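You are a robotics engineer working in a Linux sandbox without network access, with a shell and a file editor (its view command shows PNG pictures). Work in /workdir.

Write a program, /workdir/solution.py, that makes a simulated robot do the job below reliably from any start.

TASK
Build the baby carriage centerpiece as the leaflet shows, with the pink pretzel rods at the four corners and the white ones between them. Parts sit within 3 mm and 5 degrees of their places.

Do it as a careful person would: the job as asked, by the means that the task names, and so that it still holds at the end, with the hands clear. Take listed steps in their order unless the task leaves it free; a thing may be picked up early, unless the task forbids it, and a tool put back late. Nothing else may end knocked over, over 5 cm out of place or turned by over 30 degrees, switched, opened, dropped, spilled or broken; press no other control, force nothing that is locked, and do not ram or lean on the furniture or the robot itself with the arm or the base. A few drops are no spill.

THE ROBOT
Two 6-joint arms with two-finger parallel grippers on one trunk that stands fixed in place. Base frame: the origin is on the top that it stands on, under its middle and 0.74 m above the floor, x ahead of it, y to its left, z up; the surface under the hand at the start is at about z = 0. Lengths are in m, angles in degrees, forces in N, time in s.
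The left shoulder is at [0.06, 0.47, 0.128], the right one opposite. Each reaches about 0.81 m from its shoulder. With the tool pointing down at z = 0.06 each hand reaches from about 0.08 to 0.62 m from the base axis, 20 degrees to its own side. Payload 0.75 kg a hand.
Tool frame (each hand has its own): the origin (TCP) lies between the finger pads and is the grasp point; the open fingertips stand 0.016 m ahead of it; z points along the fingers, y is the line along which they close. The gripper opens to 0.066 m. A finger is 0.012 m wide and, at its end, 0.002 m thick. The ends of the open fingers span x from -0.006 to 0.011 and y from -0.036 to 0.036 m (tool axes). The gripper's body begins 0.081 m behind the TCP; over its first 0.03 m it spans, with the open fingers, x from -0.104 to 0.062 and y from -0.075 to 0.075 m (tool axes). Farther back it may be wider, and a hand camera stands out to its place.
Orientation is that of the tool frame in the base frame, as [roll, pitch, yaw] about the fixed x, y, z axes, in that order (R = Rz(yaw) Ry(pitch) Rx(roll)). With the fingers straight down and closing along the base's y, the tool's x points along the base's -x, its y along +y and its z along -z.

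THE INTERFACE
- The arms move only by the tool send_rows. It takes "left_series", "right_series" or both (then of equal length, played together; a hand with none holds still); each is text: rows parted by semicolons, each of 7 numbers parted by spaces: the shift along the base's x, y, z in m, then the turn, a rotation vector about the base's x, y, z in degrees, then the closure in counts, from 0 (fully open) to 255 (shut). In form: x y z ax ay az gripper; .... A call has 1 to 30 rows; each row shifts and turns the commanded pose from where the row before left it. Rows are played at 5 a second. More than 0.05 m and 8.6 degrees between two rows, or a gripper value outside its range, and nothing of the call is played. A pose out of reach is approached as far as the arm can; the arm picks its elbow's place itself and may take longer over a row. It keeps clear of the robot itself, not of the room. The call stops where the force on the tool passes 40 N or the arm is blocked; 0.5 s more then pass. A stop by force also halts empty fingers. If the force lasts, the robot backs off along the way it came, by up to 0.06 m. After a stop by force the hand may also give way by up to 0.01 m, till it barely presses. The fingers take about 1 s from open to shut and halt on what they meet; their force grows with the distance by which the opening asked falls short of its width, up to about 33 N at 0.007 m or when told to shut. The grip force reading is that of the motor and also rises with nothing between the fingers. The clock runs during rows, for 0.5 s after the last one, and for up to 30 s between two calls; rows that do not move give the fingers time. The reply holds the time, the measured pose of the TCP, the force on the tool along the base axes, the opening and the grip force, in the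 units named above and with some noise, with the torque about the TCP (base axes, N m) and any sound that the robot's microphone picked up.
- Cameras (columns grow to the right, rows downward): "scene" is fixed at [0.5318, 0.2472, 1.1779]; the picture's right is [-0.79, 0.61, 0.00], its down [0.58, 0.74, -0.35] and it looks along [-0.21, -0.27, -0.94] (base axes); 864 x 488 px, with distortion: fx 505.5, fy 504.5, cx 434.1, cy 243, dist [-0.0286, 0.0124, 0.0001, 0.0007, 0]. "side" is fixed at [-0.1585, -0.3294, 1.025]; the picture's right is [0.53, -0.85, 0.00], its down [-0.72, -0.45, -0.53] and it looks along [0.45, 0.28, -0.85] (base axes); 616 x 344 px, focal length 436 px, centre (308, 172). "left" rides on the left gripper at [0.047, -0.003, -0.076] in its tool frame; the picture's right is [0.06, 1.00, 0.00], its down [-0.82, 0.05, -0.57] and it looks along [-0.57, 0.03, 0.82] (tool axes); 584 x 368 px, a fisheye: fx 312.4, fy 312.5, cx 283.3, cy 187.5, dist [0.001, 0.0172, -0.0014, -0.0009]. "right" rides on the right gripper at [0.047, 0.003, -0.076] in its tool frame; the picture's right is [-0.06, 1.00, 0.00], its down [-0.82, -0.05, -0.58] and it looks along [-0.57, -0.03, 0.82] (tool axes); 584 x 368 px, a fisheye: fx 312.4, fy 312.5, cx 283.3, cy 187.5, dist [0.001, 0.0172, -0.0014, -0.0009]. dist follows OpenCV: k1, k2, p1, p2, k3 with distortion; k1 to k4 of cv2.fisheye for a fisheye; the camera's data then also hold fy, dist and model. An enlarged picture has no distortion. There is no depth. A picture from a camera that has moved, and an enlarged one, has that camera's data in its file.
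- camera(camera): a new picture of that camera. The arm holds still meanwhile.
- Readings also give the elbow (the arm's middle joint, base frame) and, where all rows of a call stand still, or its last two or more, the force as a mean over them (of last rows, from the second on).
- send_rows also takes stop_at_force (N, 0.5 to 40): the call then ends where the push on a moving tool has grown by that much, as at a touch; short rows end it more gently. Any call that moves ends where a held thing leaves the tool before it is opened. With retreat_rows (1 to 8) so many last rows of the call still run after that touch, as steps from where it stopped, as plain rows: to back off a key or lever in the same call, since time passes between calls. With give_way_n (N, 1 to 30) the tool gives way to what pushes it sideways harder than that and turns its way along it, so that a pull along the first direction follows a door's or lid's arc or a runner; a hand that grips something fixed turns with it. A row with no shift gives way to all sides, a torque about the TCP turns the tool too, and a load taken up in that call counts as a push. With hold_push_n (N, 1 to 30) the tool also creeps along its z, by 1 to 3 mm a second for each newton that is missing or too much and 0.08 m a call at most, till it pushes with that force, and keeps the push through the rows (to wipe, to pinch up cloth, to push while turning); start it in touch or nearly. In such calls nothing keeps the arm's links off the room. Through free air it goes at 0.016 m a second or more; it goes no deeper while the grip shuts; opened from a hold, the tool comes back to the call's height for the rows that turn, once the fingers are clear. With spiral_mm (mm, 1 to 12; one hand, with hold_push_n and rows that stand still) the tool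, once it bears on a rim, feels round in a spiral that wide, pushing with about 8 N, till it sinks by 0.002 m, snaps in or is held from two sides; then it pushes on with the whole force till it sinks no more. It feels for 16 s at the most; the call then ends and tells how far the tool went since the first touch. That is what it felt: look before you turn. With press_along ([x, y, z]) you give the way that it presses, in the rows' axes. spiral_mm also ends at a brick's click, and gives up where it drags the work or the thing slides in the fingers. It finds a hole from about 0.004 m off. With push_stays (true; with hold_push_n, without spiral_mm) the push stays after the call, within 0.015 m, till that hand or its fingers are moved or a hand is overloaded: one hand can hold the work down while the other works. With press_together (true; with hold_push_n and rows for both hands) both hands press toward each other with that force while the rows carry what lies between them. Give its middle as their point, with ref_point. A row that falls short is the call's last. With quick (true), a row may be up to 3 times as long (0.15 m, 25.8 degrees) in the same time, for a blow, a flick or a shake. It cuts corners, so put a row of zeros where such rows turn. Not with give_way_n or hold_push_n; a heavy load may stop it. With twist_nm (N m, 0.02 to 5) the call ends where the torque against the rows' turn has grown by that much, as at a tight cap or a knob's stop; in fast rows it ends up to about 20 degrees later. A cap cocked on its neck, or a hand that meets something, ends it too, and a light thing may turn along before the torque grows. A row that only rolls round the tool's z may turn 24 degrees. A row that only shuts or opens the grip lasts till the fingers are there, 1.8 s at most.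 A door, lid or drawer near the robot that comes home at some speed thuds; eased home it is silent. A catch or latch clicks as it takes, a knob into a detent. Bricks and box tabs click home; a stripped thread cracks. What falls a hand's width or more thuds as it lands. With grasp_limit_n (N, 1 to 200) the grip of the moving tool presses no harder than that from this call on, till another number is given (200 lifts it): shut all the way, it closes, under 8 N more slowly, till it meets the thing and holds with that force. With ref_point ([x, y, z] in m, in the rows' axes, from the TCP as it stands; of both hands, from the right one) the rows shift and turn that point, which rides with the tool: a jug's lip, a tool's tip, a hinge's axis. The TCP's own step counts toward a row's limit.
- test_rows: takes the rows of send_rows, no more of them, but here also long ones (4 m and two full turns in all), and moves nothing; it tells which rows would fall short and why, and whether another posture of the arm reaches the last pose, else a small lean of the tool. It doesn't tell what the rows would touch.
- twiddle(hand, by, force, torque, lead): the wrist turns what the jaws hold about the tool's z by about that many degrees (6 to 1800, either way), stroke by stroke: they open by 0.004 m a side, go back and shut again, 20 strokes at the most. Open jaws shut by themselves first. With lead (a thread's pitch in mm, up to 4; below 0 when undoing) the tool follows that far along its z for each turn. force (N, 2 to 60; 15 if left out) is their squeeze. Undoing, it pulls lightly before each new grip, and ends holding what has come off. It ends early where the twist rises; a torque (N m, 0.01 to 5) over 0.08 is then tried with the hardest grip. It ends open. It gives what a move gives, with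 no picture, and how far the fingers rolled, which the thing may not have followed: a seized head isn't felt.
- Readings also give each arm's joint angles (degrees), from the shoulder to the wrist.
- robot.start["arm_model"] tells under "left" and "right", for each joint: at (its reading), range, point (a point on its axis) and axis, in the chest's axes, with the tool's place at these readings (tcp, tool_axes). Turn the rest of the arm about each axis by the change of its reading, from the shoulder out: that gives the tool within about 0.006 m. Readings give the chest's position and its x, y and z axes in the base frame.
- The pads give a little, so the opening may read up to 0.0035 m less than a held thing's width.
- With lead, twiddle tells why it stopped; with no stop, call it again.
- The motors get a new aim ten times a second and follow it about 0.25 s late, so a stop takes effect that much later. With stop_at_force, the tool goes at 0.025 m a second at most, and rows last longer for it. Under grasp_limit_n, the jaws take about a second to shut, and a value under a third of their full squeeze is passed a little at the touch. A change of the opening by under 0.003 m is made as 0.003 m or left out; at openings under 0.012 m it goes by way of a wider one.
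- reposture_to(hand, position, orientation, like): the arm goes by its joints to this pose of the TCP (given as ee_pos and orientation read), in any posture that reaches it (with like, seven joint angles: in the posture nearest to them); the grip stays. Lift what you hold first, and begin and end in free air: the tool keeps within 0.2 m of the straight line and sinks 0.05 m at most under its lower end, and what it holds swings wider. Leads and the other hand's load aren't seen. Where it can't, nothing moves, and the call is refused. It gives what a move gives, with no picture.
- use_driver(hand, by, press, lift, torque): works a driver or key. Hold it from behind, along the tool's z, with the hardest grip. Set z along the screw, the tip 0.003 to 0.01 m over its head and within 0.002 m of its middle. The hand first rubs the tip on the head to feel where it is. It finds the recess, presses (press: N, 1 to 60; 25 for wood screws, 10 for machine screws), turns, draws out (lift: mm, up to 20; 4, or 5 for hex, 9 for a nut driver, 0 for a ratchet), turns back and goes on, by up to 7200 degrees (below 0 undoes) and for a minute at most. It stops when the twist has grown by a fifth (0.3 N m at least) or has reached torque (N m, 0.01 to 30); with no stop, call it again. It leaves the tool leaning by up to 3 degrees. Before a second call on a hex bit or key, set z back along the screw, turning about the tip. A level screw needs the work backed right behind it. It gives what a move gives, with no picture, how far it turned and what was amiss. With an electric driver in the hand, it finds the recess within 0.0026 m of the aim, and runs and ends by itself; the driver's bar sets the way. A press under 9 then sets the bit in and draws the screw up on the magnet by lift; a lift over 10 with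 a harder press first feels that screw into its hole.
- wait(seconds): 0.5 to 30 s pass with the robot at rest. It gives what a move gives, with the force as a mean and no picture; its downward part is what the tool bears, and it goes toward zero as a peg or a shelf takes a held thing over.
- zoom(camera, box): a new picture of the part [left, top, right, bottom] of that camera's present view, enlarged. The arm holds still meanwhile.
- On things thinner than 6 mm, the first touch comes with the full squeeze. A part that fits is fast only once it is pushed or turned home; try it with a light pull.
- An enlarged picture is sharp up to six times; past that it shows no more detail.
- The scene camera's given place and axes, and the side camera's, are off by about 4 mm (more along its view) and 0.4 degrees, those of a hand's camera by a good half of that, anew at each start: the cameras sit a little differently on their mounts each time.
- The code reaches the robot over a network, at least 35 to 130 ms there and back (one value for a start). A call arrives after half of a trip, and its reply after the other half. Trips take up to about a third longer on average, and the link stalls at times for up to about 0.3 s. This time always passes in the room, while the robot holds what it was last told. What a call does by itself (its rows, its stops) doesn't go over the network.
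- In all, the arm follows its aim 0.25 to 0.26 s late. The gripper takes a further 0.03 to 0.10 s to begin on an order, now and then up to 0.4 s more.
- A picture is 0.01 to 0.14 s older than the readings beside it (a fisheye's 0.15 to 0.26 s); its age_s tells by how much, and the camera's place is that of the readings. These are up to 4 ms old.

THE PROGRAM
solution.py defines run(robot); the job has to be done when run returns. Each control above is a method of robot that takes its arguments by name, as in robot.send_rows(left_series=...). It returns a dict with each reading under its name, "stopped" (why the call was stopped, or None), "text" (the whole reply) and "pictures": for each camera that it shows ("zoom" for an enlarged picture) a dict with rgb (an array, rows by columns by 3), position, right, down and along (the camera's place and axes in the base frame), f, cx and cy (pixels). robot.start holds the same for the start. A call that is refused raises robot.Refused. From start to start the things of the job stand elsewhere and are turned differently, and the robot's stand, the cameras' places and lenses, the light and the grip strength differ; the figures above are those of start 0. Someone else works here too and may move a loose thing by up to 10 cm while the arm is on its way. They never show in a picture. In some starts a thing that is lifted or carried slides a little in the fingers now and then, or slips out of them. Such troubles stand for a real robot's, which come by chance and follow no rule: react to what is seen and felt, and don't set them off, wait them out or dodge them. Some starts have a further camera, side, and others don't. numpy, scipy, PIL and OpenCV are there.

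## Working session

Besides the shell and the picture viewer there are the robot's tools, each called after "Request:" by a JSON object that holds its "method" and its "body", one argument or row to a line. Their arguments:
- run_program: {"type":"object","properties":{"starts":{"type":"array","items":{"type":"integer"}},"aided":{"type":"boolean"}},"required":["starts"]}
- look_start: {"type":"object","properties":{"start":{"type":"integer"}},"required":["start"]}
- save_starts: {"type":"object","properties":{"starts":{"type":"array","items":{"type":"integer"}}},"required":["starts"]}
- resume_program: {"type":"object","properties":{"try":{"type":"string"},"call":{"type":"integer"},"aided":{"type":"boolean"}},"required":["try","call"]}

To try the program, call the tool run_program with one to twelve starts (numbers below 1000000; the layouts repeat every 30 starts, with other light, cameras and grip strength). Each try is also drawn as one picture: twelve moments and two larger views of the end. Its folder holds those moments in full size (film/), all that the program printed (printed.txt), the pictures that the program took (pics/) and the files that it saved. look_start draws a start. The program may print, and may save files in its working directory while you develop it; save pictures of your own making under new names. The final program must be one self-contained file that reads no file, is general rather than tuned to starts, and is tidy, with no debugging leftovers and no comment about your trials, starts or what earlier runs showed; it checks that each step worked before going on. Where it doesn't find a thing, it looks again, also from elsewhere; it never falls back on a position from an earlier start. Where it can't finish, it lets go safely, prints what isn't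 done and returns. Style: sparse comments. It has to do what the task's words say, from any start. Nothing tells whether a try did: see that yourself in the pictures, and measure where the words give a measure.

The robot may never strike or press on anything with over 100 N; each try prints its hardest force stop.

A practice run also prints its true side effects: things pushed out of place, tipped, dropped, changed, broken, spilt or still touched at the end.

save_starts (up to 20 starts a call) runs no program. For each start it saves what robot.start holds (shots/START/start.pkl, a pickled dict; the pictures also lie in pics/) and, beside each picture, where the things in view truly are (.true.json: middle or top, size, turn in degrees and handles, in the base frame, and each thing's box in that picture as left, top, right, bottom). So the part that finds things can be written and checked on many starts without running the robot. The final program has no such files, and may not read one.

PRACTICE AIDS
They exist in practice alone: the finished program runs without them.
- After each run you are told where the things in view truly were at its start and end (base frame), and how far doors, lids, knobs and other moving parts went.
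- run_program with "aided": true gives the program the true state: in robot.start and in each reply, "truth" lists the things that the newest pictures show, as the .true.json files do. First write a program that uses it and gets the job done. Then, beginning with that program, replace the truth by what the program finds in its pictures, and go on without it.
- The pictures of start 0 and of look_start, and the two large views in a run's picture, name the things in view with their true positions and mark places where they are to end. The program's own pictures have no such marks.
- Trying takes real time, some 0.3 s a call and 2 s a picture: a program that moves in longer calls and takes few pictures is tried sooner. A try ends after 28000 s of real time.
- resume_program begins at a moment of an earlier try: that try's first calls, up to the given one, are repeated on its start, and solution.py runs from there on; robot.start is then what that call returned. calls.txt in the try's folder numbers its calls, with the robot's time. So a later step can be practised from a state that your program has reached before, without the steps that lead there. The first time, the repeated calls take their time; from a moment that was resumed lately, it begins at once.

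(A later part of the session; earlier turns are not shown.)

```bash
cd /workdir && sed -n 345,700p src/i_job.py; cat src/j_run.py
```

```text
        """Lays what a hand holds on a free spot: lying if the hand allows it, else as it hangs."""
        thing, room, hanging = arm.held, self.room(arm, alone=True), pose(R=arm.held.T[:3, :3])
        for rest in (thing.kind.rests[0], shift(z=-apply(hanging, thing.kind.points)[:, 2].min()) @ hanging):
            ways = [(stance(arm.side, [T @ inv(thing.local), shift(z=0.04) @ T @ inv(thing.local)], arm.width + 0.014, room), T)
                    for T in self.spots(thing, rest)]
            for _, T in cheapest(ways):
                return self.lay_down(arm, T)

    def slacken(self, thing):
        """Allows for a held part's having slid in the fingers and pushed the carriage."""
        thing.loosen(0.08 * thing.play())
        self.chassis.loosen(spread(1, 1, 0, 0, 0, 0.5) * (4 if thing.kind is WHEEL else 0.1))

    def doubt(self, base, thing, points):
        cov = self.belief.doubt(base, thing)
        return max(np.sqrt(np.linalg.eigvalsh(moved_cov(cov, pose(-p))[:3, :3])[-1]) for p in points)

    def see_carriage(self, view, base):
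        """Fits what a part's place is measured from; returns the best support."""
        if base.kind is CHASSIS and self.all_of(DECK)[0].home:
            return self.see(view, base, True) or 0
        return max([self.see(view, t) or 0 for t in dict.fromkeys((base.root, base))])

    def picture_of(self, plan, name, margin):
        """A picture of a held part at its seat, if this camera sees the part."""
        base, thing, own = plan.base, plan.thing, name == plan.arm.side
        points = self.in_sight(name, [base, thing] if own else [thing])
        if points is not None:
            mouths = apply(base.T @ pose(plan.seat.way * plan.seat.stroke) @ plan.placed, thing.kind.tips)
            return self.picture(name, points, 0.008) if own else self.picture(name, np.r_[mouths, apply(thing.T, thing.kind.points)], margin)

    def watch(self, plan, sure, wide=False, pushed=0.0):
        """Looks at the held part and its seat, from both hands and then from elsewhere, until its tips are known so well."""
        def see_base(view):
            return (self.see(view, base.root, True) or 0) if wide else self.see_carriage(view, base)

        def known(within):
            return max(there) > 0 and max(held) > 0 and self.doubt(base, thing, thing.kind.tips) < within

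        base, thing, observer, margin = plan.base, plan.thing, self.other(plan.arm), 0.06 if wide else 0.02
        views = [view for arm in (observer, plan.arm) if (view := self.picture_of(plan, arm.side, margin))]
        there, held = [0] + [see_base(view) for view in views], [0]
        if views:
            if max(there) < 0.55 and self.rethink(views, base.root, True):
                there.append(1)
            if pushed and thing.kind is not WHEEL:
                way = base.T[:3, :3] @ plan.seat.way
                self.rethink(views, thing, guesses=[pose(way * slid) @ thing.T for slid in np.arange(0.003, min(pushed, 0.024) + 0.003, 0.003)])
            held += [support for view in views if (support := self.see(view, thing)) is not None]
            if min(held[1:], default=0) < 0.55 and (self.rethink(views, thing) or max(held) < 0.5 and self.slipped(views, thing)):
                held.append(1)
        for name in (*self.fixed, observer.side):
            if known(sure if name in self.fixed else max(2 * sure, 0.7 * MM)):
                break
            if name == observer.side and (not max(there) or len(plan.watched_from) > 4 or not self.post_observer(plan)):
                break
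            if view := self.picture_of(plan, name, margin):
                there.append(see_base(view))
                held.append(self.find(view, thing) or 0)
        trace('watch', np.array(there[1:]), np.array(held[1:]), np.array(plan.misfit()) / MM, self.doubt(base, thing, thing.kind.tips) / MM,
              rotvec(inv(base.T) @ thing.T @ inv(plan.placed)) / DEG)
        if not max(there):
            raise Missing(base)
        if not max(held):
            raise Failed(f'the {thing.kind.name} is not seen in the fingers')

    def post_observer(self, plan):
        """Takes the other hand's camera to where it sees the part go in, each time to another place."""
        def taste(out):
            return 0.8 * (1 - abs(out @ hover[:3, 1])) + 6 * sum(max(out @ u - 0.75, 0) for u in plan.watched_from[-2:])

        arm, observer, kind, stroke = plan.arm, self.other(plan.arm), plan.thing.kind, plan.seat.stroke
        hover = plan.goal(stroke + 0.016)
        poses = hover, plan.goal(0), plan.goal(0) @ BACK, shift(z=0.06) @ hover
        postures = [q for q in (ik(arm.side, T) for T in poses) if q is not None]
        if not postures:
            raise Failed(f'the seat is out of the {arm.side} arm\'s reach')
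        balls = np.concatenate([arm_balls(arm.side, q, self.hand(arm)) for q in postures + [arm.joints]]) + (0, 0, 0, 0.01)
        rest = [t for t in self.things if t is not plan.thing]
        near_tips = kind.points[np.argsort(cdist(kind.points, kind.tips).min(1))[:8]]
        keys = np.r_[apply(plan.goal(stroke + 0.003) @ plan.thing.local, np.r_[kind.tips, kind.tips, near_tips]),
                     apply(plan.goal(0) @ plan.thing.local, (near_tips[::2] + 2 * kind.middle) / 3)]
        scenery = [(t.kind.shape, t.T) for t in rest] + self.masks(arm, postures[0])
        went = not observer.held and self.go_look(observer, keys, (0.2, 0.26, 0.32), 42 if plan.seat.way[2] else 25,
                                                  Room([(t.kind, t.T) for t in rest], balls), scenery, taste)
        plan.watched_from.append(unit(observer.camera.T[:3, 3] - keys.mean(0)))
        self.make_way(arm, hover, 0.01)
        return went

    def engage(self, plan):
        """Pecks at the seat's mouth until the part's tips are seen to be in."""
        arm, stroke, way = plan.arm, plan.seat.stroke, plan.seat.way
        for _ in range(4):
            aside = np.cross(way, self.chance.normal(size=3)) * min(0.08 * plan.pecks, 0.6) * MM
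            # A level axle finds the hole of a wheel that bears on its tip and sweeps down across it.
            level = EZ - way * way[2]
            above = aside + level * 2.5 * MM
            for _ in range(3):
                arm.settle(plan.goal(stroke + 0.003, above), 1.0 * MM)
                self.watch(plan, 0.35 * MM)
                if plan.misfit(above)[1] < 1.2 * MM:
                    break
            sweep = [plan.goal(stroke - 0.0015, above), plan.goal(stroke - 0.01, aside - level * 1.5 * MM)]
            arm.glide(*(sweep if level.any() else [plan.goal(stroke - 0.007, aside)]), step=0.003, free=False)
            self.slacken(plan.thing)
            self.watch(plan, 0.5 * MM, pushed=0.009)
            trace('peck', plan.pecks, (plan.misfit()[0] - stroke) / MM)
            plan.pecks += 1
            if plan.misfit()[0] < stroke - 0.003:
                return True
        return False

    def push_home(self, plan):
        """Pushes an engaged part in; a long way is first tried for a short stretch."""
        for tolerance in mm(1.2, 1.2, 1.5, 2.5):
            before = plan.misfit()[0]
            aim = before - 0.012 if before > 0.045 else -0.0015
            plan.arm.glide(plan.goal(aim), step=0.004, free=False)
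            self.slacken(plan.thing)
            self.watch(plan, 0.5 * MM, pushed=max(before - aim, 0.003))
            out, aside = plan.misfit()
            if out < tolerance and aside < 3 * MM:
                return True
            if out > plan.seat.stroke - (0.008 if aim > 0 else 0.003):
                break
        return False

    def put(self, plan, engaged=False):
        """Brings a held part home and lets go; engaged says that it is part of the way in already."""
        arm, thing, seat = plan.arm, plan.thing, plan.seat
        for attempt in range(4):
            try:
                self.post_observer(plan)
                if engaged:
                    self.watch(plan, 0.4 * MM)
                else:
                    if not attempt:
                        self.balks.append((arm, seat, plan.base.T))
                        self.go(arm, plan.goal(seat.stroke + np.clip(seat.headroom, 0.016, 0.046)))
                        self.balks.pop()
                    expected = plan.goal(0)
                    self.slacken(thing)
                    self.watch(plan, 0.8 * MM, wide=True)
                    if differ(expected, plan.goal(0)):
                        raise Failed(f'the {thing.kind.name} or the carriage has shifted')
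                    arm.settle(plan.goal(seat.stroke + 0.008), 1.5 * MM)
                    self.watch(plan, 0.3 * MM)
                if (engaged or self.engage(plan)) and self.push_home(plan):
                    return self.release(plan)
            except Dropped:
                raise
            except Failed:
                self.withdraw(plan)
                raise
            self.withdraw(plan)
            engaged = False
        raise Failed(f'the {thing.kind.name} does not go in')

    def withdraw(self, plan):
        out, aside = plan.misfit()
        left = plan.seat.stroke + 0.016 - out
        if plan.arm.held and left > 0 and aside < 0.03:
            plan.arm.glide(pose(plan.base.T[:3, :3] @ plan.seat.way * left) @ plan.arm.T, step=0.004, free=False)

    def release(self, plan):
        thing, centred = plan.thing, plan.goal(max(plan.misfit()[0], 0))
        thing.reset(plan.base, plan.placed, spread(0.1, 0.1, 0.1, 0.1, 0.1, 0.1))
        thing.seat, thing.placed = plan.seat, plan.placed
        self.unchecked.insert(0, thing)
        self.let_go(plan.arm, plan.grasp.width + (0.02 if thing.kind is SIGN else 0.009), centred)
        self.chassis.loosen(spread(1, 1, 0, 0, 0, 0.5))

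    def prop_up(self, sign):
        """Cages a sign that leans in its slot till it stands, as a grip would tip it again on release; returns whether it could."""
        def lean():
            return apply(inv(sign.placed) @ sign.local, HEART) - HEART

        axis = np.abs(lean()[:2]).argmax()
        if abs(lean()[2]) > 2 * MM or abs(lean()[axis]) < 2.5 * MM or abs(yaw_of(inv(sign.placed) @ sign.local)) > 3.5 * DEG:
            return False
        ways = [(g.cost + 1.5 * sign.shunned.count(g) + self.pick_cost(arm, sign, g, sign.T, self.room(arm, [sign], alone=True)), arm, g)
                for arm in self.arms.values() if not arm.held for g in CAGES[axis]]
        for _, arm, cage in cheapest(ways):
            self.surround(arm, sign, cage)
            sign.shunned.remove(cage)
            off = lean()[axis]
            upright = sign.T @ pose(-np.eye(3)[axis] * (off + np.sign(off) * 0.3 * MM)) @ cage.T
            trace('nudge', axis, lean() / MM, arm.side, float(np.arccos(-cage.T[2, 2]) / DEG))
            self.unchecked.insert(0, sign)
            sign.reset(sign.parent, sign.placed, sign.play())
            arm.open(cage.width + 0.0023)
            arm.glide(upright, step=0.001)
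            arm.send(arm.still(10))
            self.let_go(arm, cage.opening, upright)
            return True
        return False

    def off_seat(self, thing):
        """How far and by what angle a part is off its place."""
        kind, T = thing.kind, inv(thing.placed) @ thing.local
        angle = np.linalg.norm(rotvec(T) if kind.spin is None else np.cross(T[:3, :3] @ kind.spin, kind.spin))
        d = apply(thing.local, kind.middle) - apply(thing.placed, kind.middle)
        return np.linalg.norm(d - thing.seat.way * min(d @ thing.seat.way, 0)), angle

    def inspect(self, thing):
        """Measures where a released part sits; one that seems out of true is measured again from elsewhere."""
        base, tries = thing.parent, thing.setbacks // (2 if thing.kind is SIGN else 1)
        share = (0.75, 0.75, 0.9, 0.9, 1, 1, 1.6)[min(tries, 6)]
        thing.home, found = False, False
        for standing in (True, False):
            thing.reset(base, thing.local, thing.play())
            votes = 0
            for view in self.glances(thing, standing):
                support = self.find(view, thing) if self.see_carriage(view, base) else None
                votes += 0 if support is None else 1 if support else -1
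                if votes < -2 or votes > 0 and self.doubt(base, thing, [thing.kind.middle]) < 0.5 * MM:
                    break
            found |= votes > 0
            distance, angle = self.off_seat(thing)
            trace('inspect', thing.kind.name, found, untwist(inv(thing.placed) @ thing.local) / np.r_[[MM] * 3, [DEG] * 3],
                  distance / MM, angle / DEG, 'doubt', self.doubt(base, thing, [thing.kind.middle]) / MM)
            if votes > 0 and distance < 3 * MM * share and angle < 5 * DEG * share:
                thing.home = True
                return
        if not found:
            raise Missing(thing)
        thing.setbacks += 1

    def shove(self, arm, thing, grasp, track):
        """Slides the carriage over the table."""
        chassis = self.chassis
        self.park(self.other(arm))
        self.close_in(arm, thing, grasp)
        held, drift = inv(chassis.T) @ arm.T, chassis.T @ inv(track[0])
        path = [ik(arm.side, shift(z=0.001) @ blend(drift @ T, T, s) @ held) for T, s in zip(track, np.linspace(0, 1, len(track)))]
        if all(q is not None for q in path):
            arm.follow(path, free=False)
        T = arm.T @ inv(held)
        chassis.reset(None, flat(T[0, 3], T[1, 3], yaw_of(T)), spread(4, 4, 0.1, 0.05, 0.05, 4))
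        self.unchecked = [t for t in self.all_of(DECK, WHEEL, thing.kind) if t.seat]
        self.let_go(arm, grasp.opening, arm.T)
        if not self.find(self.picture(arm.side), chassis, True):
            raise Missing(chassis)
        trace('shoved', untwist(inv(track[-1]) @ chassis.T) / np.r_[[MM] * 3, [DEG] * 3])

    def advance(self, steps, fresh):
        """Does the next thing for the first of these steps: moves the carriage, moves a part, or fits one.

        Returns whether there was anything to do.
        """
        kind, seats = steps[0]
        things = self.loose(kind)
        if kind is SIGN and things[0].seat and things[0].setbacks % 7 and self.prop_up(things[0]):
            return True
        picks = self.picks(things)
        if picks and (plan := self.touch_up(picks)):
            self.grip(plan.arm, plan.thing, plan.grasp)
            self.put(plan, engaged=True)
            return True
        plan = self.plan(picks, [things[0].seat] if things[0].seat else seats)
        cost = plan.cost if plan else np.inf
        if cost > 4 and kind in (HOOD, HANDLE) and isinstance(things[0].parent, Arm):
            return False
        if (fresh or cost > 4) and self.shoves < 12 and (shove := self.better_station(steps, cost > 4)):
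            self.shoves += 1
            if not fresh:
                self.census()
            self.shove(*shove)
            return True
        for thing in [t for t in things if not t.parent and cost > 5 and t.setbacks < 4]:
            for total, arm, grasp, T in self.detour(thing, seats):
                trace('detour', kind.name, cost, total, T[:2, 3])
                if total + 1 < cost:
                    thing.setbacks += 1
                    self.take(arm, thing, grasp)
                    self.lay_down(arm, T)
                    return True
        if plan:
            trace('plan', kind.name, plan.arm.side, float(cost), plan.seat.T[:3, 3] / MM, 'tilt', float(np.arccos(-plan.grasp.T[2, 2]) / DEG))
            if not plan.arm.held:
                self.take(plan.arm, plan.thing, plan.grasp)
            self.put(plan)
        return bool(plan)

    def work_on(self, steps, fresh):
        """Keeps to the leaflet's order, unless a part is hemmed in by those that come after it."""
        if fresh:
            self.census()
        if self.advance(steps, fresh):
            return
        thing = self.loose(steps[0][0])[0]
        if isinstance(thing.parent, Arm):
            return self.set_aside(thing.parent)
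        if not thing.setbacks or not any(self.advance(steps[k:], False) for k in range(1, len(steps))):
            raise Stuck(thing)

    def recover(self, trouble):
        thing = trouble.thing
        thing.setbacks += 1
        if isinstance(trouble, Dropped):
            fell, (parent, local, thing.seat) = thing.T, thing.origin
            thing.parent.held = None
            thing.reset(parent, local, 0 * ON_TABLE)
            if parent and self.confirm(thing):
                return
            thing.reset(None, fell, ON_TABLE)
        self.refind(thing.root)
        if thing.parent and not self.confirm(thing):
            self.refind(thing)

    def open_steps(self):
        """The leaflet's steps that are not done, grouped by what the arms can do without moving the carriage."""
        left = 1 if self.all_of(DECK)[0].local[0, 0] > 0 else -1
        stages = BODY_STEPS, [DECK_STEP], [WHEEL_STEPS[left]], [WHEEL_STEPS[-left], *TOP_STEPS]
        stages = [[(kind, self.free(seats)) for kind, seats in stage if self.free(seats)] for stage in stages]
        return [steps for steps in stages if steps]

    def build(self):
        for arm in self.arms.values():
            self.calibrate_mount(arm)
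        self.survey()
        left, troubles, reviewed, trouble = np.inf, 0, False, None
        for _ in range(90):
            try:
                if isinstance(trouble, (Missing, Dropped)):
                    self.recover(trouble)
                trouble = None
                if not self.all_of(PINK_ROD):
                    self.sort_rods()
                while self.unchecked:
                    if self.unchecked[0].seat:
                        self.inspect(self.unchecked[0])
                    self.unchecked.pop(0)
                if stages := self.open_steps():
                    count = sum(map(len, stages))
                    fresh, left, reviewed = count < left, min(left, count), False
                    held = [arm.held.kind for arm in self.arms.values() if arm.held]
                    begun = [steps[k:] for steps in stages for k, (kind, _) in enumerate(steps) if kind in held]
                    self.work_on((begun or stages)[0], fresh)
                elif reviewed:
                    return
                else:
                    self.unchecked, reviewed = self.all_of(WHEEL, HOOD, HANDLE, WHITE_ROD, PINK_ROD, SIGN), True
            except Failed as error:
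                trace('TROUBLE', str(error))
                trouble, troubles = error, troubles + (6 if isinstance(error, Stuck) else 1)
                if troubles > 24:
                    raise
        raise Failed('the parts do not stay in place')


def run(robot):
    builder = Builder(robot)
    try:
        builder.build()
    except (Failed, robot.Refused) as error:
        print(f'Stopped: {error}.')
    for arm in builder.arms.values():
        with suppress(Failed, robot.Refused):
            if arm.held:
                builder.set_aside(arm)
    with suppress(Failed, robot.Refused):
        builder.park_both()
    left = [f'{kind.name} ({len(seats)})' for steps in builder.open_steps() for kind, seats in steps]
    print('Not in place: ' + ', '.join(left) + '.' if left else 'The carriage is built.')
```

```bash
cd /workdir && cat src/h_world.py | sed -n 1,400p
```

```text
# ---------------------------------------------------------------- looking

ON_TABLE = spread(8, 8, 0.1, 0.03, 0.03, 5)
PER_PICTURE = spread(1.5, 1.5, 1.5, 0.01, 0.01, 0.01)
PARKED = np.array([0, -50, 115, 0, 105, 0]) * DEG


class World:
    """The robot, the things around it and what is known of their poses."""

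    def __init__(self, robot):
        self.robot, self.belief, self.things, self.templates = robot, Belief(), [], {}
        self.arms = {side: Arm(robot, self.belief, side) for side in SHOULDER}
        self.cameras = {side: arm.camera for side, arm in self.arms.items()}
        self.lenses = {name: View(pic) for name, pic in robot.start['pictures'].items()}
        self.fixed = [name for name in ('scene', 'side') if name in self.lenses]
        for name in self.fixed:
            stand = Frame(self.belief, None, self.lenses[name].T, spread(4, 4, 7, 0.4, 0.4, 0.4))
            self.cameras[name] = Frame(self.belief, stand, np.eye(4), PER_PICTURE)
        self.kitchen = self.add(UNSEEN_KITCHEN, None, np.eye(4), spread(0, 40, 0, 0, 0, 0))

    def other(self, arm):
        return next(a for a in self.arms.values() if a is not arm)

    def add(self, kind, parent, local, cov):
        self.things.append(Thing(self.belief, kind, parent, local, cov))
        return self.things[-1]

    def all_of(self, *kinds):
        return [t for t in self.things if t.kind in kinds]

    def masks(self, arm, q=None):
        frames = chain(arm.side, arm.joints if q is None else q)
        links = Shape()
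        for a, b, r in ((1, 2, 0.06), (2, 4, 0.042)):
            links.tube(frames[a][:3, 3], frames[b][:3, 3], r, ROBOT, weight=0)
        return [(hand_mask(arm.width), frames[-1]), (links, np.eye(4))]

    def scenery(self, but=()):
        return ([(t.kind.shape, t.T) for t in self.things if t not in but]
                + [m for arm in self.arms.values() for m in self.masks(arm)])

    def hand(self, arm, width=None):
        balls = hand_balls(arm.width if width is None else width)
        return np.r_[balls, carried(arm.held.kind, arm.held.local)] if arm.held else balls

    def room(self, arm, but=(), alone=False):
        other = self.other(arm)
        balls = arm_balls(other.side, other.joints, self.hand(other)) + (0, 0, 0, 0.02)
        return Room([(t.kind, t.T) for t in self.things if t not in but and t is not arm.held], None if alone else balls)

    def try_travel(self, arm, goal):
        """Takes an arm to a posture if there is a free way; returns whether there was."""
        router, path = Router(arm.side, self.hand(arm), self.room(arm)), []
        corners = router.route(arm.joints, goal)
        if corners is None:
            return False
        for a, b in zip(corners, corners[1:]):
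            tight = min(router.free(a), router.free(b)) < 0.018
            line = joint_line(arm.side, a, b, 0.025 if tight else 0.04 if arm.held else 0.05)
            path += line[:-1] + [0.3 * line[-2 % len(line)] + 0.7 * b, b]
        if arm.follow(path):
            raise Failed(f'the {arm.side} arm was stopped on its way')
        return True

    def travel(self, arm, goal):
        if not self.try_travel(arm, goal):
            self.park(self.other(arm))
            if not self.try_travel(arm, goal):
                raise Failed(f'there is no free way for the {arm.side} arm')

    def park(self, arm):
        return np.abs(arm.joints - PARKED).max() < 6 * DEG or self.try_travel(arm, PARKED + arm.offset * (0, 0, 0, 1, 1, 1))

    def park_both(self):
        return all([self.park(arm) for arm in 2 * list(self.arms.values())][2:])

    def in_sight(self, name, things):
        """The points on some things' edges that a camera should see now; None if there are hardly any."""
        lens = self.lenses[name]
        lens.T = self.cameras[name].T
        points = np.concatenate([apply(t.T, Edges(t.kind.shape, t.T, lens, self.scenery([t]), 6).P) for t in things])
        return points if len(points) > 5 else None

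    def picture(self, name, points=None, margin=0.0):
        """A whole picture, or one enlarged to the given points."""
        lens, camera = self.lenses[name], self.cameras[name]
        if name in self.fixed:
            # What the hands have measured never quite agrees with a far camera.
            camera.reset(camera.parent, np.eye(4), PER_PICTURE)
        lens.T = camera.T
        if points is None:
            reply = self.robot.camera(camera=name)
            view = View(reply['pictures'][name])
        else:
            uv = np.clip(lens.pixels(points), 0, lens.size)
            middle = (uv.min(0) + uv.max(0)) / 2
            size = np.ptp(uv, axis=0) + 2 * margin * lens.f / np.linalg.norm(points.mean(0) - lens.T[:3, 3])
            shape = np.ones(2) if name in self.arms else lens.size / lens.size[0]
            size = shape * np.clip((size / shape).max(), lens.size[0] / 6, (lens.size / shape).min())
            corner = np.clip(middle - size / 2, 0, lens.size - size)
            reply = self.robot.zoom(camera=name, box=np.r_[corner, corner + size].astype(int).tolist())
            view = View(reply['pictures']['zoom'])
        for side, arm in self.arms.items():
            if side == name:
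                arm.note(ik(name, view.T @ inv(arm.mount), arm.q))
            elif side + '_ee_pos' in reply:
                arm.read(reply)
        view.name, view.T = name, camera.T
        return view

    def model(self, thing, with_load):
        """A thing's shape, with or without what stands on it, and all that may hide it."""
        load = [t for t in self.things if t is not thing and t.rides_on(thing)] if with_load else []
        shape = Shape().add(thing.kind.shape) if load else thing.kind.shape
        for t in load:
            shape.add(t.kind.shape, inv(thing.T) @ t.T, 0.6)
        return shape, self.scenery([thing] + load)

    def see(self, view, thing, with_load=False, least=0.45):
        """Fits a thing near where it is believed to be and takes the result in; None if it is hardly in view, else its support."""
        camera, (shape, others) = self.cameras[view.name], self.model(thing, with_load)
        view.T, T = camera.T, thing.T
        cov = 2 * self.belief.doubt(camera, thing) + spread(0.3, 0.3, 0.3, 0.15, 0.15, 0.15)
        e = Edges(shape, T, view, others, step=12)
        if len(e.P) < 4:
            return None
        blur = e.blur(cov)
        starts = [T] + [S for _, S in (shift_search(shape, T, view, min(blur * 1.2, 150), others, 3) if blur > 12 else [])]
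        reach = min(blur, max(12, blur * 0.4)) * np.median(e.depth) / view.f
        fit = max((Fit(shape, start, [view], cov, others, reach, T) for start in starts), key=lambda f: f.support * f.count ** 0.2)
        trace('fit', view, thing, fit, shape, others, blur)
        if fit.count >= 10 and fit.support >= least:
            self.belief.observe(camera, thing, fit.info, fit.pull)
            return fit.support
        return 0.0 if fit.count >= 40 else None

    def rethink(self, views, thing, with_load=False, guesses=None, within=1.5 * MM):
        """Searches all the views together for a thing that may have moved unnoticed; returns whether it had."""
        (shape, others), T, play = self.model(thing, with_load), thing.T, thing.play()
        starts = [(S, within) for S in guesses or ()]
        draws = np.random.default_rng(0).multivariate_normal(np.zeros(6), play, 10)
        for view in views:
            view.T = self.cameras[view.name].T
            e = Edges(shape, T, view, others, step=12)
            if len(e.P) > 8 and not guesses:
                pixels = np.clip(e.blur(play) * 0.6, 12, 100)
                found = cheapest([(-score, S) for d in np.r_[[np.zeros(6)], draws, -draws]
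                                  for score, S in shift_search(shape, T @ twist(d), view, pixels, others)], 3)
                starts += [(S, reach) for _, S in found for reach in mm(2, 5)[:len(views)]]
        cov = 2 * self.belief.doubt(self.cameras[views[0].name], thing) + spread(0.3, 0.3, 0.3, 0.15, 0.15, 0.15)
        here = Fit(shape, T, views, cov, others, 1 * MM)
        fits = [Fit(shape, S, views, cov + play, others, reach, S if guesses else T) for S, reach in starts]
        best = max([f for f in fits if f.count > max(0.6 * here.count, 30)], key=lambda f: f.support, default=here)
        trace('rethink', thing.kind.name, len(views), here.support, best.support, untwist(inv(T) @ best.T) / np.r_[[MM] * 3, [DEG] * 3])
        if best.support < max(0.52, here.support + (0.1 if len(views) > 1 else 0.18)):
            return False
        trace('JUMPED')
        thing.local = thing.local @ inv(T) @ best.T
        thing.loosen(0.1 * play)
        return any([self.see(view, thing, with_load) for view in views])

    def slipped(self, views, thing):
        """Searches for a held thing that has slid and swung between the pads; returns whether it had."""
        pad = thing.parent.T @ pose(PAD)
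        down = unit(pad[2, :3] * (-1, 0, -1))
        guesses = [pad @ turn(EY, swung * DEG) @ pose(slid * MM * down) @ inv(pad) @ thing.T
                   for slid in range(0, 40, 9) for swung in range(-36, 37, 12)]
        return any(self.rethink([view], thing, guesses=guesses, within=5 * MM) for view in views[::-1])

    def find(self, view, thing, with_load=False, least=0.45):
        """Like see, but searches more widely where the fit is poor."""
        support = self.see(view, thing, with_load, least)
        return 1.0 if support is not None and support < 0.6 and self.rethink([view], thing, with_load) else support

    def calibrate_mount(self, arm):
        view = self.lenses[arm.side]
        view.T = arm.camera.T
        shape, cov = finger_outline(arm.width), 2 * self.belief.doubt(arm.camera, arm)
        fit = max((Fit(shape, T, [view], cov, (), 3 * MM, arm.T) for _, T in shift_search(shape, arm.T, view, 24, (), 4)),
                  key=lambda f: f.support)
        if fit.support > 0.4:
            self.belief.observe(arm.camera, arm, fit.info, fit.pull)

    def whole(self, kind):
        """A thing's shape with all that stands on it."""
        shape = Shape().add(kind.shape)
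        known = self.all_of(kind) if kind in (CHASSIS, *STOCK) else []
        for base in known:
            for t in self.things:
                if t is not base and t.rides_on(base):
                    shape.add(t.kind.shape, inv(base.T) @ t.T)
        for part, T in () if known else STOCK.get(kind, ()):
            shape.add(part.shape, T)
        return shape

    def locate(self, kind, ground, rests, but=(), was=None):
        """Searches for a kind of thing on the table and checks the likely places in enlarged pictures."""
        shape, name, likely = self.whole(kind), ground.view.name, []
        drift = self.cameras[name].T @ inv(ground.eye)
        for rest in rests:
            template = Template(Shape().add(shape, rest))
            likely += [(score, drift @ T @ rest, rest) for score, T in ground.search(template, 8)]
        known = [t for t in self.things if t not in but and t is not self.kitchen]
        room, middles = Room([(t.kind, t.T) for t in known if not t.parent]), [apply(t.T, t.kind.middle) for t in known]

        def vacant(T, rest):
            middle = apply(T, kind.middle)
            foot = np.r_[middle[:2], 0.01 if kind.at_rest(rest) else middle[2], 0]
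            return room.clearance(foot[None], table=False) > -0.009 and all(np.linalg.norm(middle - m) > 0.02 for m in middles)

        likely = [c for c in sorted(likely, key=lambda c: -c[0]) if vacant(*c[1:])]
        others, best = self.scenery(but), (0.0, None)
        for _ in range(4):
            if not likely or best[0] > 0.75:
                break
            view = self.picture(name, apply(likely[0][1], shape.corners()), 0.025)
            here = [np.linalg.norm(apply(c[1], kind.middle) - apply(likely[0][1], kind.middle)) < 0.04 for c in likely]
            for _, T, rest in [c for c, near in zip(likely, here) if near][:4]:
                lean = 0.6 if kind.at_rest(rest) else 6
                cov = moved_cov(spread(4, 4, 5, lean, lean, 4), pose(kind.middle, rest[:3, :3].T) if lean > 1 else inv(rest))
                fit = Fit(shape, T, [view], cov, others, 5 * MM)
                fit = Fit(shape, fit.T, [view], cov, others, 2.5 * MM)
                trace('locate', view, kind, fit, shape, others, 0)
                merit = fit.support - (0 if was is None else 0.02 * gap(was, fit.T)[1])
                if fit.count > 25 and merit > best[0]:
                    best = merit, (fit, rest, view)
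            likely = [c for c, near in zip(likely, here) if not near]
        return best

    def settle_on_table(self, thing, fit, rest, view):
        """Takes in a fresh fit of a thing, and that it lies on the table."""
        thing.rest, thing.seat, thing.home = rest, None, False
        thing.reset(None, fit.T, np.eye(6) * 0.02 ** 2)
        self.belief.observe(self.cameras[view.name], thing, fit.info, np.zeros(6))
        level = thing.T @ inv(rest)
        miss = untwist(inv(thing.T) @ flat(level[0, 3], level[1, 3], yaw_of(level)) @ rest)
        loose = 0.1 if thing.steady else 2.0 if thing.kind.at_rest(rest) else 8.0
        info = np.linalg.inv(moved_cov(spread(1e3, 1e3, loose, loose, loose, 1e3), inv(rest)))
        self.belief.observe(None, thing, info, info @ miss)

    def outlooks(self, low, high):
        """Pictures of a patch of the table: from the fixed cameras, then from the hands at several places."""
        self.park_both()
        for name in self.fixed:
            yield Ground(self.picture(name), low, high)
        xs, ys = (np.linspace(a, b, 2 * int((b - a) / 0.35) + 3)[1::2] for a, b in zip(low, high))
        for focus in [np.array([x, y, 0]) for x in xs for y in ys]:
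            for arm in sorted(self.arms.values(), key=lambda a: np.linalg.norm(SHOULDER[a.side] - focus)):
                if not arm.held and self.go_look(arm, focus[None], (0.36, 0.44), 65):
                    yield Ground(self.picture(arm.side), np.maximum(low, focus[:2] - 0.25), np.minimum(high, focus[:2] + 0.25))
                    self.park(arm)
                    break

    def go_look(self, arm, keys, distances, height, room=None, scenery=None, taste=lambda out: 0):
        """Takes a hand camera to where it sees the key points, best from about the given height in degrees."""
        room, focus = room or self.room(arm), keys.mean(0)
        scenery = scenery or [(t.kind.shape, t.T) for t in self.things]
        options = list(viewpoints(arm.side, arm.mount, focus, distances))
        here = apply(inv(arm.camera.T), focus)
        if unit(here) @ unit((0, -0.3, 1)) > 0.95 and 0.85 * min(distances) < np.linalg.norm(here) < 1.15 * max(distances):
            options.append((-2.0, arm.joints, arm.camera.T[:3, 3]))
        if not options:
            return False
        eyes = np.array([eye for _, _, eye in options])
        hidden = np.mean([cast_all(scenery, key, unit(eyes - key))[0] < np.linalg.norm(eyes - key, axis=1) for key in keys], 0)
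        scores = [0.25 * cost + 4 * h + 0.15 * np.abs(q - arm.joints).sum() + taste(unit(eye - focus))
                  + ((np.arcsin(unit(eye - focus)[2]) / DEG - height) / 25) ** 2 for (cost, q, eye), h in zip(options, hidden)]
        hand, tried, arm.closure = self.hand(arm, OPEN), 0, 0
        for k in np.argsort(scores):
            q = options[k][1]
            if room.clearance(arm_balls(arm.side, q, hand)) > 0.025:
                trace('vantage', arm.side, options[k][2] - focus, 'hidden', float(hidden[k]), 'score', float(scores[k]))
                tried += 1
                if options[k][0] < 0 or self.try_travel(arm, q):
                    return True
                if tried > 3:
                    break
        return False

    def glances(self, thing, standing=True, targets=None):
        """Enlarged pictures of a thing, or of some things on it: from the cameras as they stand, then from new places."""
        def outline():
            return np.concatenate([apply(t.T, t.kind.points) for t in targets])

        targets = targets or [thing]
        shown = {name: len(points) for name in self.cameras if standing and (points := self.in_sight(name, targets)) is not None}
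        for name in sorted(shown, key=lambda n: -shown[n]):
            yield self.picture(name, outline(), 0.035)
        middle = (outline().min(0) + outline().max(0)) / 2
        keys, used = (middle + outline()[::len(outline()) // 6]) / 2, []
        for arm in 2 * sorted(self.arms.values(), key=lambda a: np.linalg.norm(SHOULDER[a.side] - middle)):
            scenery = [(t.kind.shape, t.T) for t in self.things if t not in targets] + self.masks(self.other(arm))
            if not arm.held and self.go_look(arm, keys, (0.2, 0.26, 0.32), 45, None, scenery,
                                             lambda out: 6 * sum(max(out @ u - 0.7, 0) for u in used)):
                used.append(unit(arm.camera.T[:3, 3] - middle))
                yield self.picture(arm.side, outline(), 0.035)

    def confirm(self, thing):
        thing.loosen(thing.play())
        return any(self.see(view, thing.root, True) and self.see(view, thing, least=0.53) for view in self.glances(thing))

    def redness(self, view, rod):
        view.T = self.cameras[view.name].T
        eye = view.T[:3, 3]
        spots = apply(rod.T, np.random.default_rng(0).uniform((-3, -3, 55), (3, 3, 125), (400, 3)) * MM)
        rays, uv = unit(spots - eye), view.pixels(spots)
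        bare = cast_all(self.scenery([rod]), eye, rays)[0] > np.linalg.norm(spots - eye, axis=1)
        rgb = sample(view.rgb, uv)[bare & view.inside(uv)] + 8.0
        rgb = rgb[rgb.max(1) < 258]
        return np.median(np.log(rgb[:, 0] / rgb[:, 1])) if len(rgb) > 50 else np.nan

    def sort_rods(self):
        """Tells the four pink rods from the four white ones by how they compare within each picture."""
        rods, rack, votes = self.all_of(WHITE_ROD), self.all_of(ROD_RACK)[0], np.zeros(8)
        for view in self.glances(rack, targets=rods):
            if not self.find(view, rack, True):
                continue
            red = np.array([self.redness(view, rod) for rod in rods])
            trace('redness', view.name, red)
            if np.isfinite(red).sum() > 4:
                low, high = np.nanmin(red), np.nanmax(red)
                votes += np.nan_to_num((red - (low + high) / 2) / max(high - low, 0.2))
            if np.ptp(np.sort(votes)[3:5]) > 1:
                break
        trace('votes', votes)
        if np.ptp(np.sort(votes)[3:5]) < 0.4:
            raise Missing(rack)
        for k in np.argsort(votes)[4:]:
            rods[k].kind = PINK_ROD

    def survey_kitchen(self, view):
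        """Measures how the table, and with it the wall and the counter, stand to the robot."""
        (shape, others), camera = self.model(self.kitchen, False), self.cameras[view.name]
        view.T = camera.T
        fits = [Fit(shape, shift(y=y), [view], spread(0.1, 5, 7, 0.4, 0.4, 0.4), others, 8 * MM) for y in np.arange(-0.035, 0.07, 0.01)]
        best = max(fits, key=lambda f: f.support * f.count ** 0.2)
        trace('kitchen', view.name, best.T[1, 3] / MM, best.support, best.count, np.array([f.support for f in fits]))
        if best.support > 0.65 and best.count > 40:
            self.kitchen.kind, self.kitchen.local = KITCHEN, shift(y=best.T[1, 3])
            self.belief.observe(camera, self.kitchen, np.diag([0, (4 * MM) ** -2, 0, 0, 0, 0]), np.zeros(6))

    def survey(self):
        missing = [LEAFLET, CHASSIS, PANEL_RACK, ROD_RACK, DECK, HOOD, HANDLE]
        for count, ground in enumerate(self.outlooks((0, -0.62), (0.78, 0.55))):
            for kind in list(missing):
                support, found = self.locate(kind, ground, kind.rests)
                trace('survey', ground.view.name, kind.name, round(support, 2))
                if support < (0.55 if count + 1 < len(self.fixed) else 0.47):
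                    continue
                thing = self.add(kind, None, found[0].T, ON_TABLE)
                for part, T in STOCK.get(kind, ()):
                    self.add(part, thing, T, spread(0.6, 0.6, 0.3, 2, 2, 1))
                self.settle_on_table(thing, *found)
                missing.remove(kind)
            if self.kitchen.kind is UNSEEN_KITCHEN and ground.view.name in self.fixed:
                self.survey_kitchen(ground.view)
            if not missing:
                return
        raise Failed('not found: ' + ', '.join(kind.name for kind in missing))

    def perches(self, thing):
        """Poses in which a thing that fell may have come to lie: leaning on something, or on top of it."""
        kind = thing.kind
        leaning = [turn(axis, a * DEG) @ kind.rests[0] for axis in (EX, -EX, EY, -EY)[:1 if kind is WHEEL else 4] for a in (15, 32, 50, 70, 88)]
        tops = {round(t.T[2, 3] + t.kind.boxes[0, 2, 1], 3) for t in self.all_of(CHASSIS, DECK, *STOCK) if gap(t.T, thing.T)[0] < 0.25}
        return ([shift(z=-Shape().add(kind.shape, R).corners()[:, 2].min()) @ R for R in leaning]
                + [shift(z=z) @ kind.rests[0] for z in tops])

    def refind(self, thing):
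        """Finds a thing that was moved on the table, or fell."""
        load, was = [t for t in self.things if t.rides_on(thing)], thing.T
        middle = apply(was, thing.kind.middle)[:2]
        for reach in (0.16, 0.34) if thing.setbacks < 3 else (0.34, 1.0)[thing.setbacks % 2:]:
            for ground in self.outlooks(np.maximum(middle - reach, (-0.05, -0.62)), np.minimum(middle + reach, (0.75, 0.62))):
                support, found = self.locate(thing.kind, ground, thing.kind.rests, load, was)
                if support < 0.55 and thing.kind not in (CHASSIS, *STOCK):
                    support, found = max((support, found), self.locate(thing.kind, ground, self.perches(thing), load), key=lambda f: f[0])
                trace('refind', ground.view.name, thing.kind.name, round(support, 2))
                if support > 0.47:
                    self.settle_on_table(thing, *found)
                    trace('moved by', untwist(inv(was) @ thing.T) / np.r_[[MM] * 3, [DEG] * 3])
                    return
        raise Failed(f'the {thing.kind.name} cannot be found')

    def census(self):
        """Checks with the fixed cameras that nothing on the table was moved."""
        for thing in [t for t in self.things if not t.parent and t.kind not in FIXTURES]:
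            views = (self.picture(name, apply(thing.T, self.whole(thing.kind).corners()), 0.02)
                     for name in self.fixed if self.in_sight(name, [thing]) is not None)
            seen = []
            if not any(seen.append(self.find(view, thing, True)) or seen[-1] for view in views) and 0 in seen:
                trace('census', thing.kind.name, seen)
                raise Missing(thing)
```

```bash
cd /workdir && cat tmp/sum.sh; tmp/sum.sh 024 2>&1 | cut -c1-200 | head -120
```

```text
#!/bin/bash
for d in runs/$1_start*; do echo -n "${d#runs/}: "; grep -E " plan | shove |TROUBLE|touch up|detour|STOPPED" $d/trace.txt | awk '{printf "%s:%s ", $1,($3=="plan"?substr($4,1,2):substr($3,1,5))}'; echo; grep TROUBLE $d/trace.txt | cut -c1-90 | head -${2:-6}; done
024_start100: 20:shove 36:lo 73:lo 119:en 161:en 204:de 248:shove 272:wh 309:wh 350:shove 377:wh 421:touch 440:wh 481:touch 516:shove 550:touch 550:wh 592:ho 629:shove 662:ha 685:TROUB 685:ha 753:wh 7
685 1299s TROUBLE the handle or the carriage has shifted
1288 2166s TROUBLE the sign does not go in
1298 2191s TROUBLE the sign is not where it was
1395 2321s TROUBLE the sign slipped out of the fingers
1439 2403s TROUBLE there is no way to fit the sign
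1472 2518s TROUBLE the chassis is not where it was
024_start103: 24:lo 63:lo 117:en 163:en 210:de 261:shove 285:wh 318:wh 358:shove 386:wh 420:wh 467:shove 498:ho 540:detou 564:ha 603:wh 636:wh 677:wh 711:wh 753:pi 787:pi 824:pi 864:pi 907:si 
024_start104: 21:shove 39:lo 78:lo 130:en 171:en 215:de 262:shove 284:wh 327:wh 368:shove 399:wh 440:wh 483:shove 525:touch 549:touch 572:ho 643:shove 677:ha 721:shove 733:stopp 769:touch 792:touch 81
915 1590s TROUBLE the deck is not where it was
1467 2356s TROUBLE the sign does not go in
024_start107: 21:shove 39:lo 76:lo 123:en 161:en 208:de 255:shove 276:wh 312:wh 353:shove 383:touch 410:wh 457:touch 484:touch 516:wh 559:wh 608:shove 640:ho 680:shove 714:ha 757:wh 801:wh 805:TROUB 8
805 1392s TROUBLE the rod rack is not where it was
024_start109: 21:shove 38:lo 76:lo 120:en 159:en 203:de 246:shove 269:wh 301:wh 340:shove 371:touch 392:wh 434:wh 476:ho 523:ha 563:wh 597:wh 631:wh 666:wh 712:pi 753:pi 789:pi 829:pi 876:si 
024_start90: 22:shove 40:lo 79:lo 123:en 159:en 201:de 242:shove 262:wh 298:wh 337:shove 369:touch 471:TROUB 471:wh 523:touch 550:touch 570:wh 614:shove 650:shove 688:wh 725:shove 758:wh 801:shove 834
471 756s TROUBLE the wheel does not go in
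024_start91: 21:shove 37:lo 210:lo 255:en 293:en 337:de 390:shove 411:wh 447:wh 487:shove 519:touch 540:wh 575:wh 612:shove 645:touch 675:ho 713:ha 752:wh 787:wh 824:wh 864:wh 904:pi 937:pi 977:pi 101
024_start92: 25:lo 62:lo 159:en 197:en 240:de 289:wh 322:wh 367:shove 396:touch 415:wh 451:wh 491:shove 524:ho 527:TROUB 532:ho 570:ha 611:wh 647:wh 680:wh 716:wh 755:pi 789:pi 824:pi 859:pi 903:si 
527 883s TROUBLE the hood is not where it was
024_start94: 23:shove 41:lo 104:lo 146:en 184:en 226:de 274:shove 294:wh 326:wh 365:shove 395:touch 418:wh 457:wh 535:ho 582:ha 622:wh 654:wh 689:wh 728:touch 748:wh 785:touch 812:pi 847:pi 887:pi 928
024_start96: 42:shove 61:lo 100:lo 143:en 180:en 222:de 236:stopp 237:TROUB 244:de 296:shove 318:wh 356:wh 396:shove 432:touch 455:shove 493:touch 493:wh 533:wh 573:shove 609:touch 634:wh 676:ho 721:h
237 345s TROUBLE the deck slipped out of the fingers
024_start97: 21:shove 39:lo 77:lo 122:en 160:en 203:de 250:shove 272:wh 308:wh 346:shove 375:touch 396:wh 440:wh 567:TROUB 567:shove 575:TROUB 575:shove 583:TROUB 583:shove 591:TROUB 591:shove 599:TRO
567 926s TROUBLE the left arm is held up
575 940s TROUBLE the left arm was stopped on its way
583 956s TROUBLE the left arm was stopped on its way
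591 972s TROUBLE the left arm was stopped on its way
599 987s TROUBLE the left arm was stopped on its way
607 1002s TROUBLE the left arm was stopped on its way
024_start99: 28:lo 70:lo 112:en 152:en 198:de 240:wh 275:wh 321:shove 353:wh 437:wh 480:shove 511:ho 550:ha 590:wh 625:wh 660:wh 699:wh 746:pi 789:pi 830:pi 871:pi 916:si 
```

```bash
cd /workdir && for d in runs/024_start*; do echo "== $d"; grep -E "nudge|inspect sign|plan sign" $d/trace.txt | cut -c1-150 | tail -12; awk '/plan sign/{f=1} f&&/peck/{n++} END{print "pecks after first sign plan:", n}' $d/trace.txt; done 2>&1 | head -130
```

```text
== runs/024_start100
1065 1894s plan sign right 0.79 [20.  0. 26.] tilt 60.0
1295 2186s plan sign right 0.79 [20.  0. 26.] tilt 60.0
1302 2200s plan sign right 1.07 [20.  0. 26.] tilt 75.0
pecks after first sign plan: 21
== runs/024_start103
907 1600s plan sign right 0.12 [20.  0. 26.] tilt 30.0
954 1668s inspect sign True [ 0.23 -0.01 -0.39 -2.07 -0.86  0.02] 3.23 2.24 doubt 0.26
957 1673s inspect sign True [-0.11 -0.51 -0.33 -2.31 -0.73 -0.03] 3.14 2.42 doubt 0.22
967 1693s nudge 1 [-2.11  5.72 -0.48] right 15.0
974 1704s inspect sign True [ 0.23 -0.1  -0.31 -0.04 -1.54  0.05] 2.06 1.54 doubt 0.3
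986 1717s inspect sign True [ 0.25 -0.13 -0.18  0.06 -1.57  0.04] 2.08 1.57 doubt 0.2
pecks after first sign plan: 1
== runs/024_start104
1201 2071s plan sign right 0.31 [20.  0. 26.] tilt 45.0
1467 2356s plan sign right 0.0 [20.  0. 26.] tilt 55.21
1510 2394s inspect sign True [ 0.2   0.31  0.11  2.19 -1.3   0.19] 3.4 2.55 doubt 0.25
1513 2399s inspect sign True [ 0.1   0.52 -0.44  2.49 -1.21  0.07] 3.6 2.77 doubt 0.2
1524 2420s nudge 1 [-3.15 -6.28 -0.66] right 15.0
1531 2431s inspect sign True [ 0.62  0.45 -0.44 -0.1  -2.64  0.28] 3.34 2.65 doubt 0.29
1534 2436s inspect sign True [ 0.51  0.29 -0.15 -0.4  -2.78  0.1 ] 3.72 2.81 doubt 0.29
1547 2462s nudge 0 [-6.94  1.41 -0.36] right 30.0
1555 2474s inspect sign True [ 0.17  0.48 -0.21  0.17  1.08  0.31] 1.79 1.14 doubt 0.18
1566 2482s inspect sign True [ 0.14  0.31 -0.26  0.02  1.02  0.46] 1.67 1.12 doubt 0.25
1638 2604s inspect sign True [-0.48  0.7  -0.9   0.25 -0.46  0.32] 1.21 0.62 doubt 0.19
pecks after first sign plan: 19
== runs/024_start107
1120 1966s plan sign right 0.79 [20.  0. 26.] tilt 60.0
1193 2064s inspect sign True [ 0.03  0.26 -0.33  2.14 -0.34 -0.12] 2.96 2.17 doubt 0.25
1196 2069s inspect sign True [-0.08  0.13 -0.39  2.17 -0.38 -0.7 ] 3.16 2.31 doubt 0.22
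1205 2084s nudge 1 [-1.12 -5.75 -0.53] right 30.0
1212 2095s inspect sign True [-0.08  0.02 -0.52  2.12  0.25 -0.12] 3.14 2.14 doubt 0.29
1215 2101s inspect sign True [ 0.09  0.46 -0.67  2.45  0.08 -0.14] 3.18 2.46 doubt 0.17
1226 2120s nudge 1 [ 0.29 -6.08 -0.8 ] right 30.0
1233 2130s inspect sign True [ 0.05  0.19 -0.74 -0.34  0.1   0.04] 0.73 0.36 doubt 0.18
1249 2158s inspect sign True [ 0.24  0.08 -0.91 -0.54  0.05 -0.19] 0.93 0.57 doubt 0.16
pecks after first sign plan: 4
== runs/024_start109
959 1606s inspect sign True [ 0.35 -0.75 -0.69  1.6   0.09  0.3 ] 3.16 1.63 doubt 0.17
969 1624s nudge 1 [ 0.57 -5.11 -0.73] right 30.0
976 1636s inspect sign True [ 0.47 -0.33 -0.7   1.71  0.04  0.27] 2.91 1.73 doubt 0.31
979 1643s inspect sign True [ 0.68  0.2  -0.79  1.83  0.02  0.15] 2.61 1.83 doubt 0.19
989 1660s nudge 1 [ 0.73 -4.75 -0.86] right 30.0
996 1670s inspect sign True [ 0.53 -0.24 -0.84  1.68  0.05 -0.06] 2.8 1.69 doubt 0.31
999 1678s inspect sign True [ 0.7   0.22 -0.83  1.83  0.01 -0.09] 2.59 1.83 doubt 0.19
1007 1692s nudge 1 [ 0.72 -4.75 -0.9 ] right 30.0
1014 1703s inspect sign True [ 0.48 -0.31 -0.85  1.64  0.08  0.01] 2.8 1.64 doubt 0.31
1017 1710s inspect sign True [ 0.71  0.13 -0.8   1.84 -0.01 -0.03] 2.69 1.84 doubt 0.19
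1029 1722s inspect sign True [ 0.77  0.49 -0.74  2.15 -0.1   0.01] 2.77 2.15 doubt 0.14
1031 1729s inspect sign True [ 0.46  0.3  -0.85  1.91  0.05 -0.05] 2.59 1.91 doubt 0.48
pecks after first sign plan: 3
== runs/024_start90
1224 2120s plan sign right 0.79 [20.  0. 26.] tilt 60.0
1277 2215s inspect sign True [ 0.01  0.37 -0.29  2.06 -0.03  0.89] 2.69 2.24 doubt 0.31
1280 2221s inspect sign True [ 0.36  0.05 -0.12  2.15 -0.02  0.32] 3.16 2.18 doubt 0.19
1291 2247s nudge 1 [ 0.33 -5.76 -0.25] right 30.0
1298 2258s inspect sign True [-0.04  0.09 -0.21 -1.03  0.08  1.18] 1.61 1.56 doubt 0.29
1310 2272s inspect sign True [-0.17 -0.24  0.15 -1.14  0.11  1.42] 1.46 1.83 doubt 0.2
pecks after first sign plan: 2
== runs/024_start91
1050 1742s plan sign right 0.79 [20.  0. 26.] tilt 60.0
1100 1823s inspect sign True [ 0.65  0.23 -1.02 -0.16 -0.28  0.21] 0.53 0.38 doubt 0.38
1117 1856s inspect sign True [ 1.    0.11 -0.51 -0.29 -0.47  0.59] 0.62 0.81 doubt 0.27
pecks after first sign plan: 2
== runs/024_start92
903 1537s plan sign right 0.79 [20.  0. 26.] tilt 60.0
962 1620s inspect sign True [-0.4   0.47 -0.65  2.13  2.67  0.12] 4.46 3.42 doubt 0.18
965 1626s inspect sign True [ 0.01  0.2  -0.68  2.2   2.67  0.35] 5.02 3.48 doubt 0.2
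975 1644s nudge 0 [ 7.37 -5.82 -0.82] left 30.0
982 1654s inspect sign True [-0.29 -0.   -0.61  2.15  0.62  0.22] 3.26 2.25 doubt 0.17
985 1658s inspect sign True [-0.5  -0.04 -0.76  2.15  0.68  0.23] 3.26 2.27 doubt 0.18
998 1694s nudge 1 [ 1.36 -5.84 -0.87] right 30.0
1008 1712s inspect sign True [ 0.01 -0.01 -0.46 -1.04 -0.17  0.82] 1.55 1.34 doubt 0.26
1024 1727s inspect sign True [ 0.06  0.39 -1.05 -0.63 -0.07  5.31] 1.33 5.35 doubt 0.17
1028 1739s inspect sign True [-0.87 -0.5  -1.29 -1.11  0.38  1.04] 1.19 1.57 doubt 0.26
pecks after first sign plan: 3
== runs/024_start94
1009 1636s plan sign right 0.79 [20.  0. 26.] tilt 60.0
1107 1743s inspect sign True [-0.09  0.18 -0.53  0.29  0.5   0.45] 0.7 0.74 doubt 0.16
1121 1766s inspect sign True [-0.14  0.26 -1.28  0.21  0.29  0.67] 0.3 0.76 doubt 0.28
pecks after first sign plan: 7
== runs/024_start96
1108 1885s nudge 1 [ 0.47  5.6  -0.95] right 30.0
1115 1896s inspect sign True [ 0.04 -0.43 -0.97  1.88  0.17  0.07] 3.24 1.89 doubt 0.27
1118 1902s inspect sign True [ 0.2  -0.03 -0.96  1.96  0.14  0.07] 2.97 1.97 doubt 0.18
1126 1918s nudge 1 [ 0.57 -5.39 -1.1 ] right 30.0
1133 1929s inspect sign True [ 0.11 -1.09 -0.81 -2.35  0.17 -0.58] 2.42 2.42 doubt 0.21
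1136 1934s inspect sign True [ 0.64  0.04 -0.9  -1.93 -0.04 -0.28] 2.96 1.95 doubt 0.18
1146 1952s nudge 1 [ 0.54  5.28 -0.98] right 30.0
1153 1962s inspect sign True [ 0.29  0.36 -0.93  2.09  0.07  0.02] 2.78 2.1 doubt 0.26
1156 1969s inspect sign True [ 0.26  0.27 -0.94  2.04  0.08  0.11] 2.78 2.05 doubt 0.17
1165 1987s nudge 1 [ 0.42 -5.34 -1.11] right 30.0
1172 1998s inspect sign True [ 0.05 -1.09 -0.89 -2.38  0.17 -0.45] 2.45 2.43 doubt 0.21
1190 2031s inspect sign True [ 0.51 -0.24 -0.38 -1.86 -0.06 -0.53] 2.56 1.94 doubt 0.31
pecks after first sign plan: 2
== runs/024_start97
pecks after first sign plan: 
== runs/024_start99
916 1598s plan sign right 0.31 [20.  0. 26.] tilt 45.0
967 1679s inspect sign True [ 0.49  0.16 -0.16 -0.33 -2.75  0.31] 3.65 2.79 doubt 0.22
971 1690s inspect sign True [ 0.76  0.53 -1.14 -0.32 -2.78 -0.24] 3.51 2.81 doubt 0.24
983 1713s nudge 0 [-6.85  1.4  -1.01] right 30.0
990 1724s inspect sign True [ 0.28 -0.34 -0.95 -1.72  0.61 -0.24] 2.51 1.84 doubt 0.18
993 1728s inspect sign True [ 0.39 -0.58 -0.9  -1.75  0.59 -0.37] 2.38 1.89 doubt 0.23
1005 1749s nudge 1 [ 1.92  4.15 -0.91] right 15.0
1012 1760s inspect sign True [ 0.48 -0.25 -0.74 -0.46  0.05 -0.17] 0.7 0.5 doubt 0.3
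1033 1812s inspect sign True [ 0.5  -0.5  -1.77 -0.74  0.02  0.04] 0.8 0.74 doubt 0.25
pecks after first sign plan: 2
```

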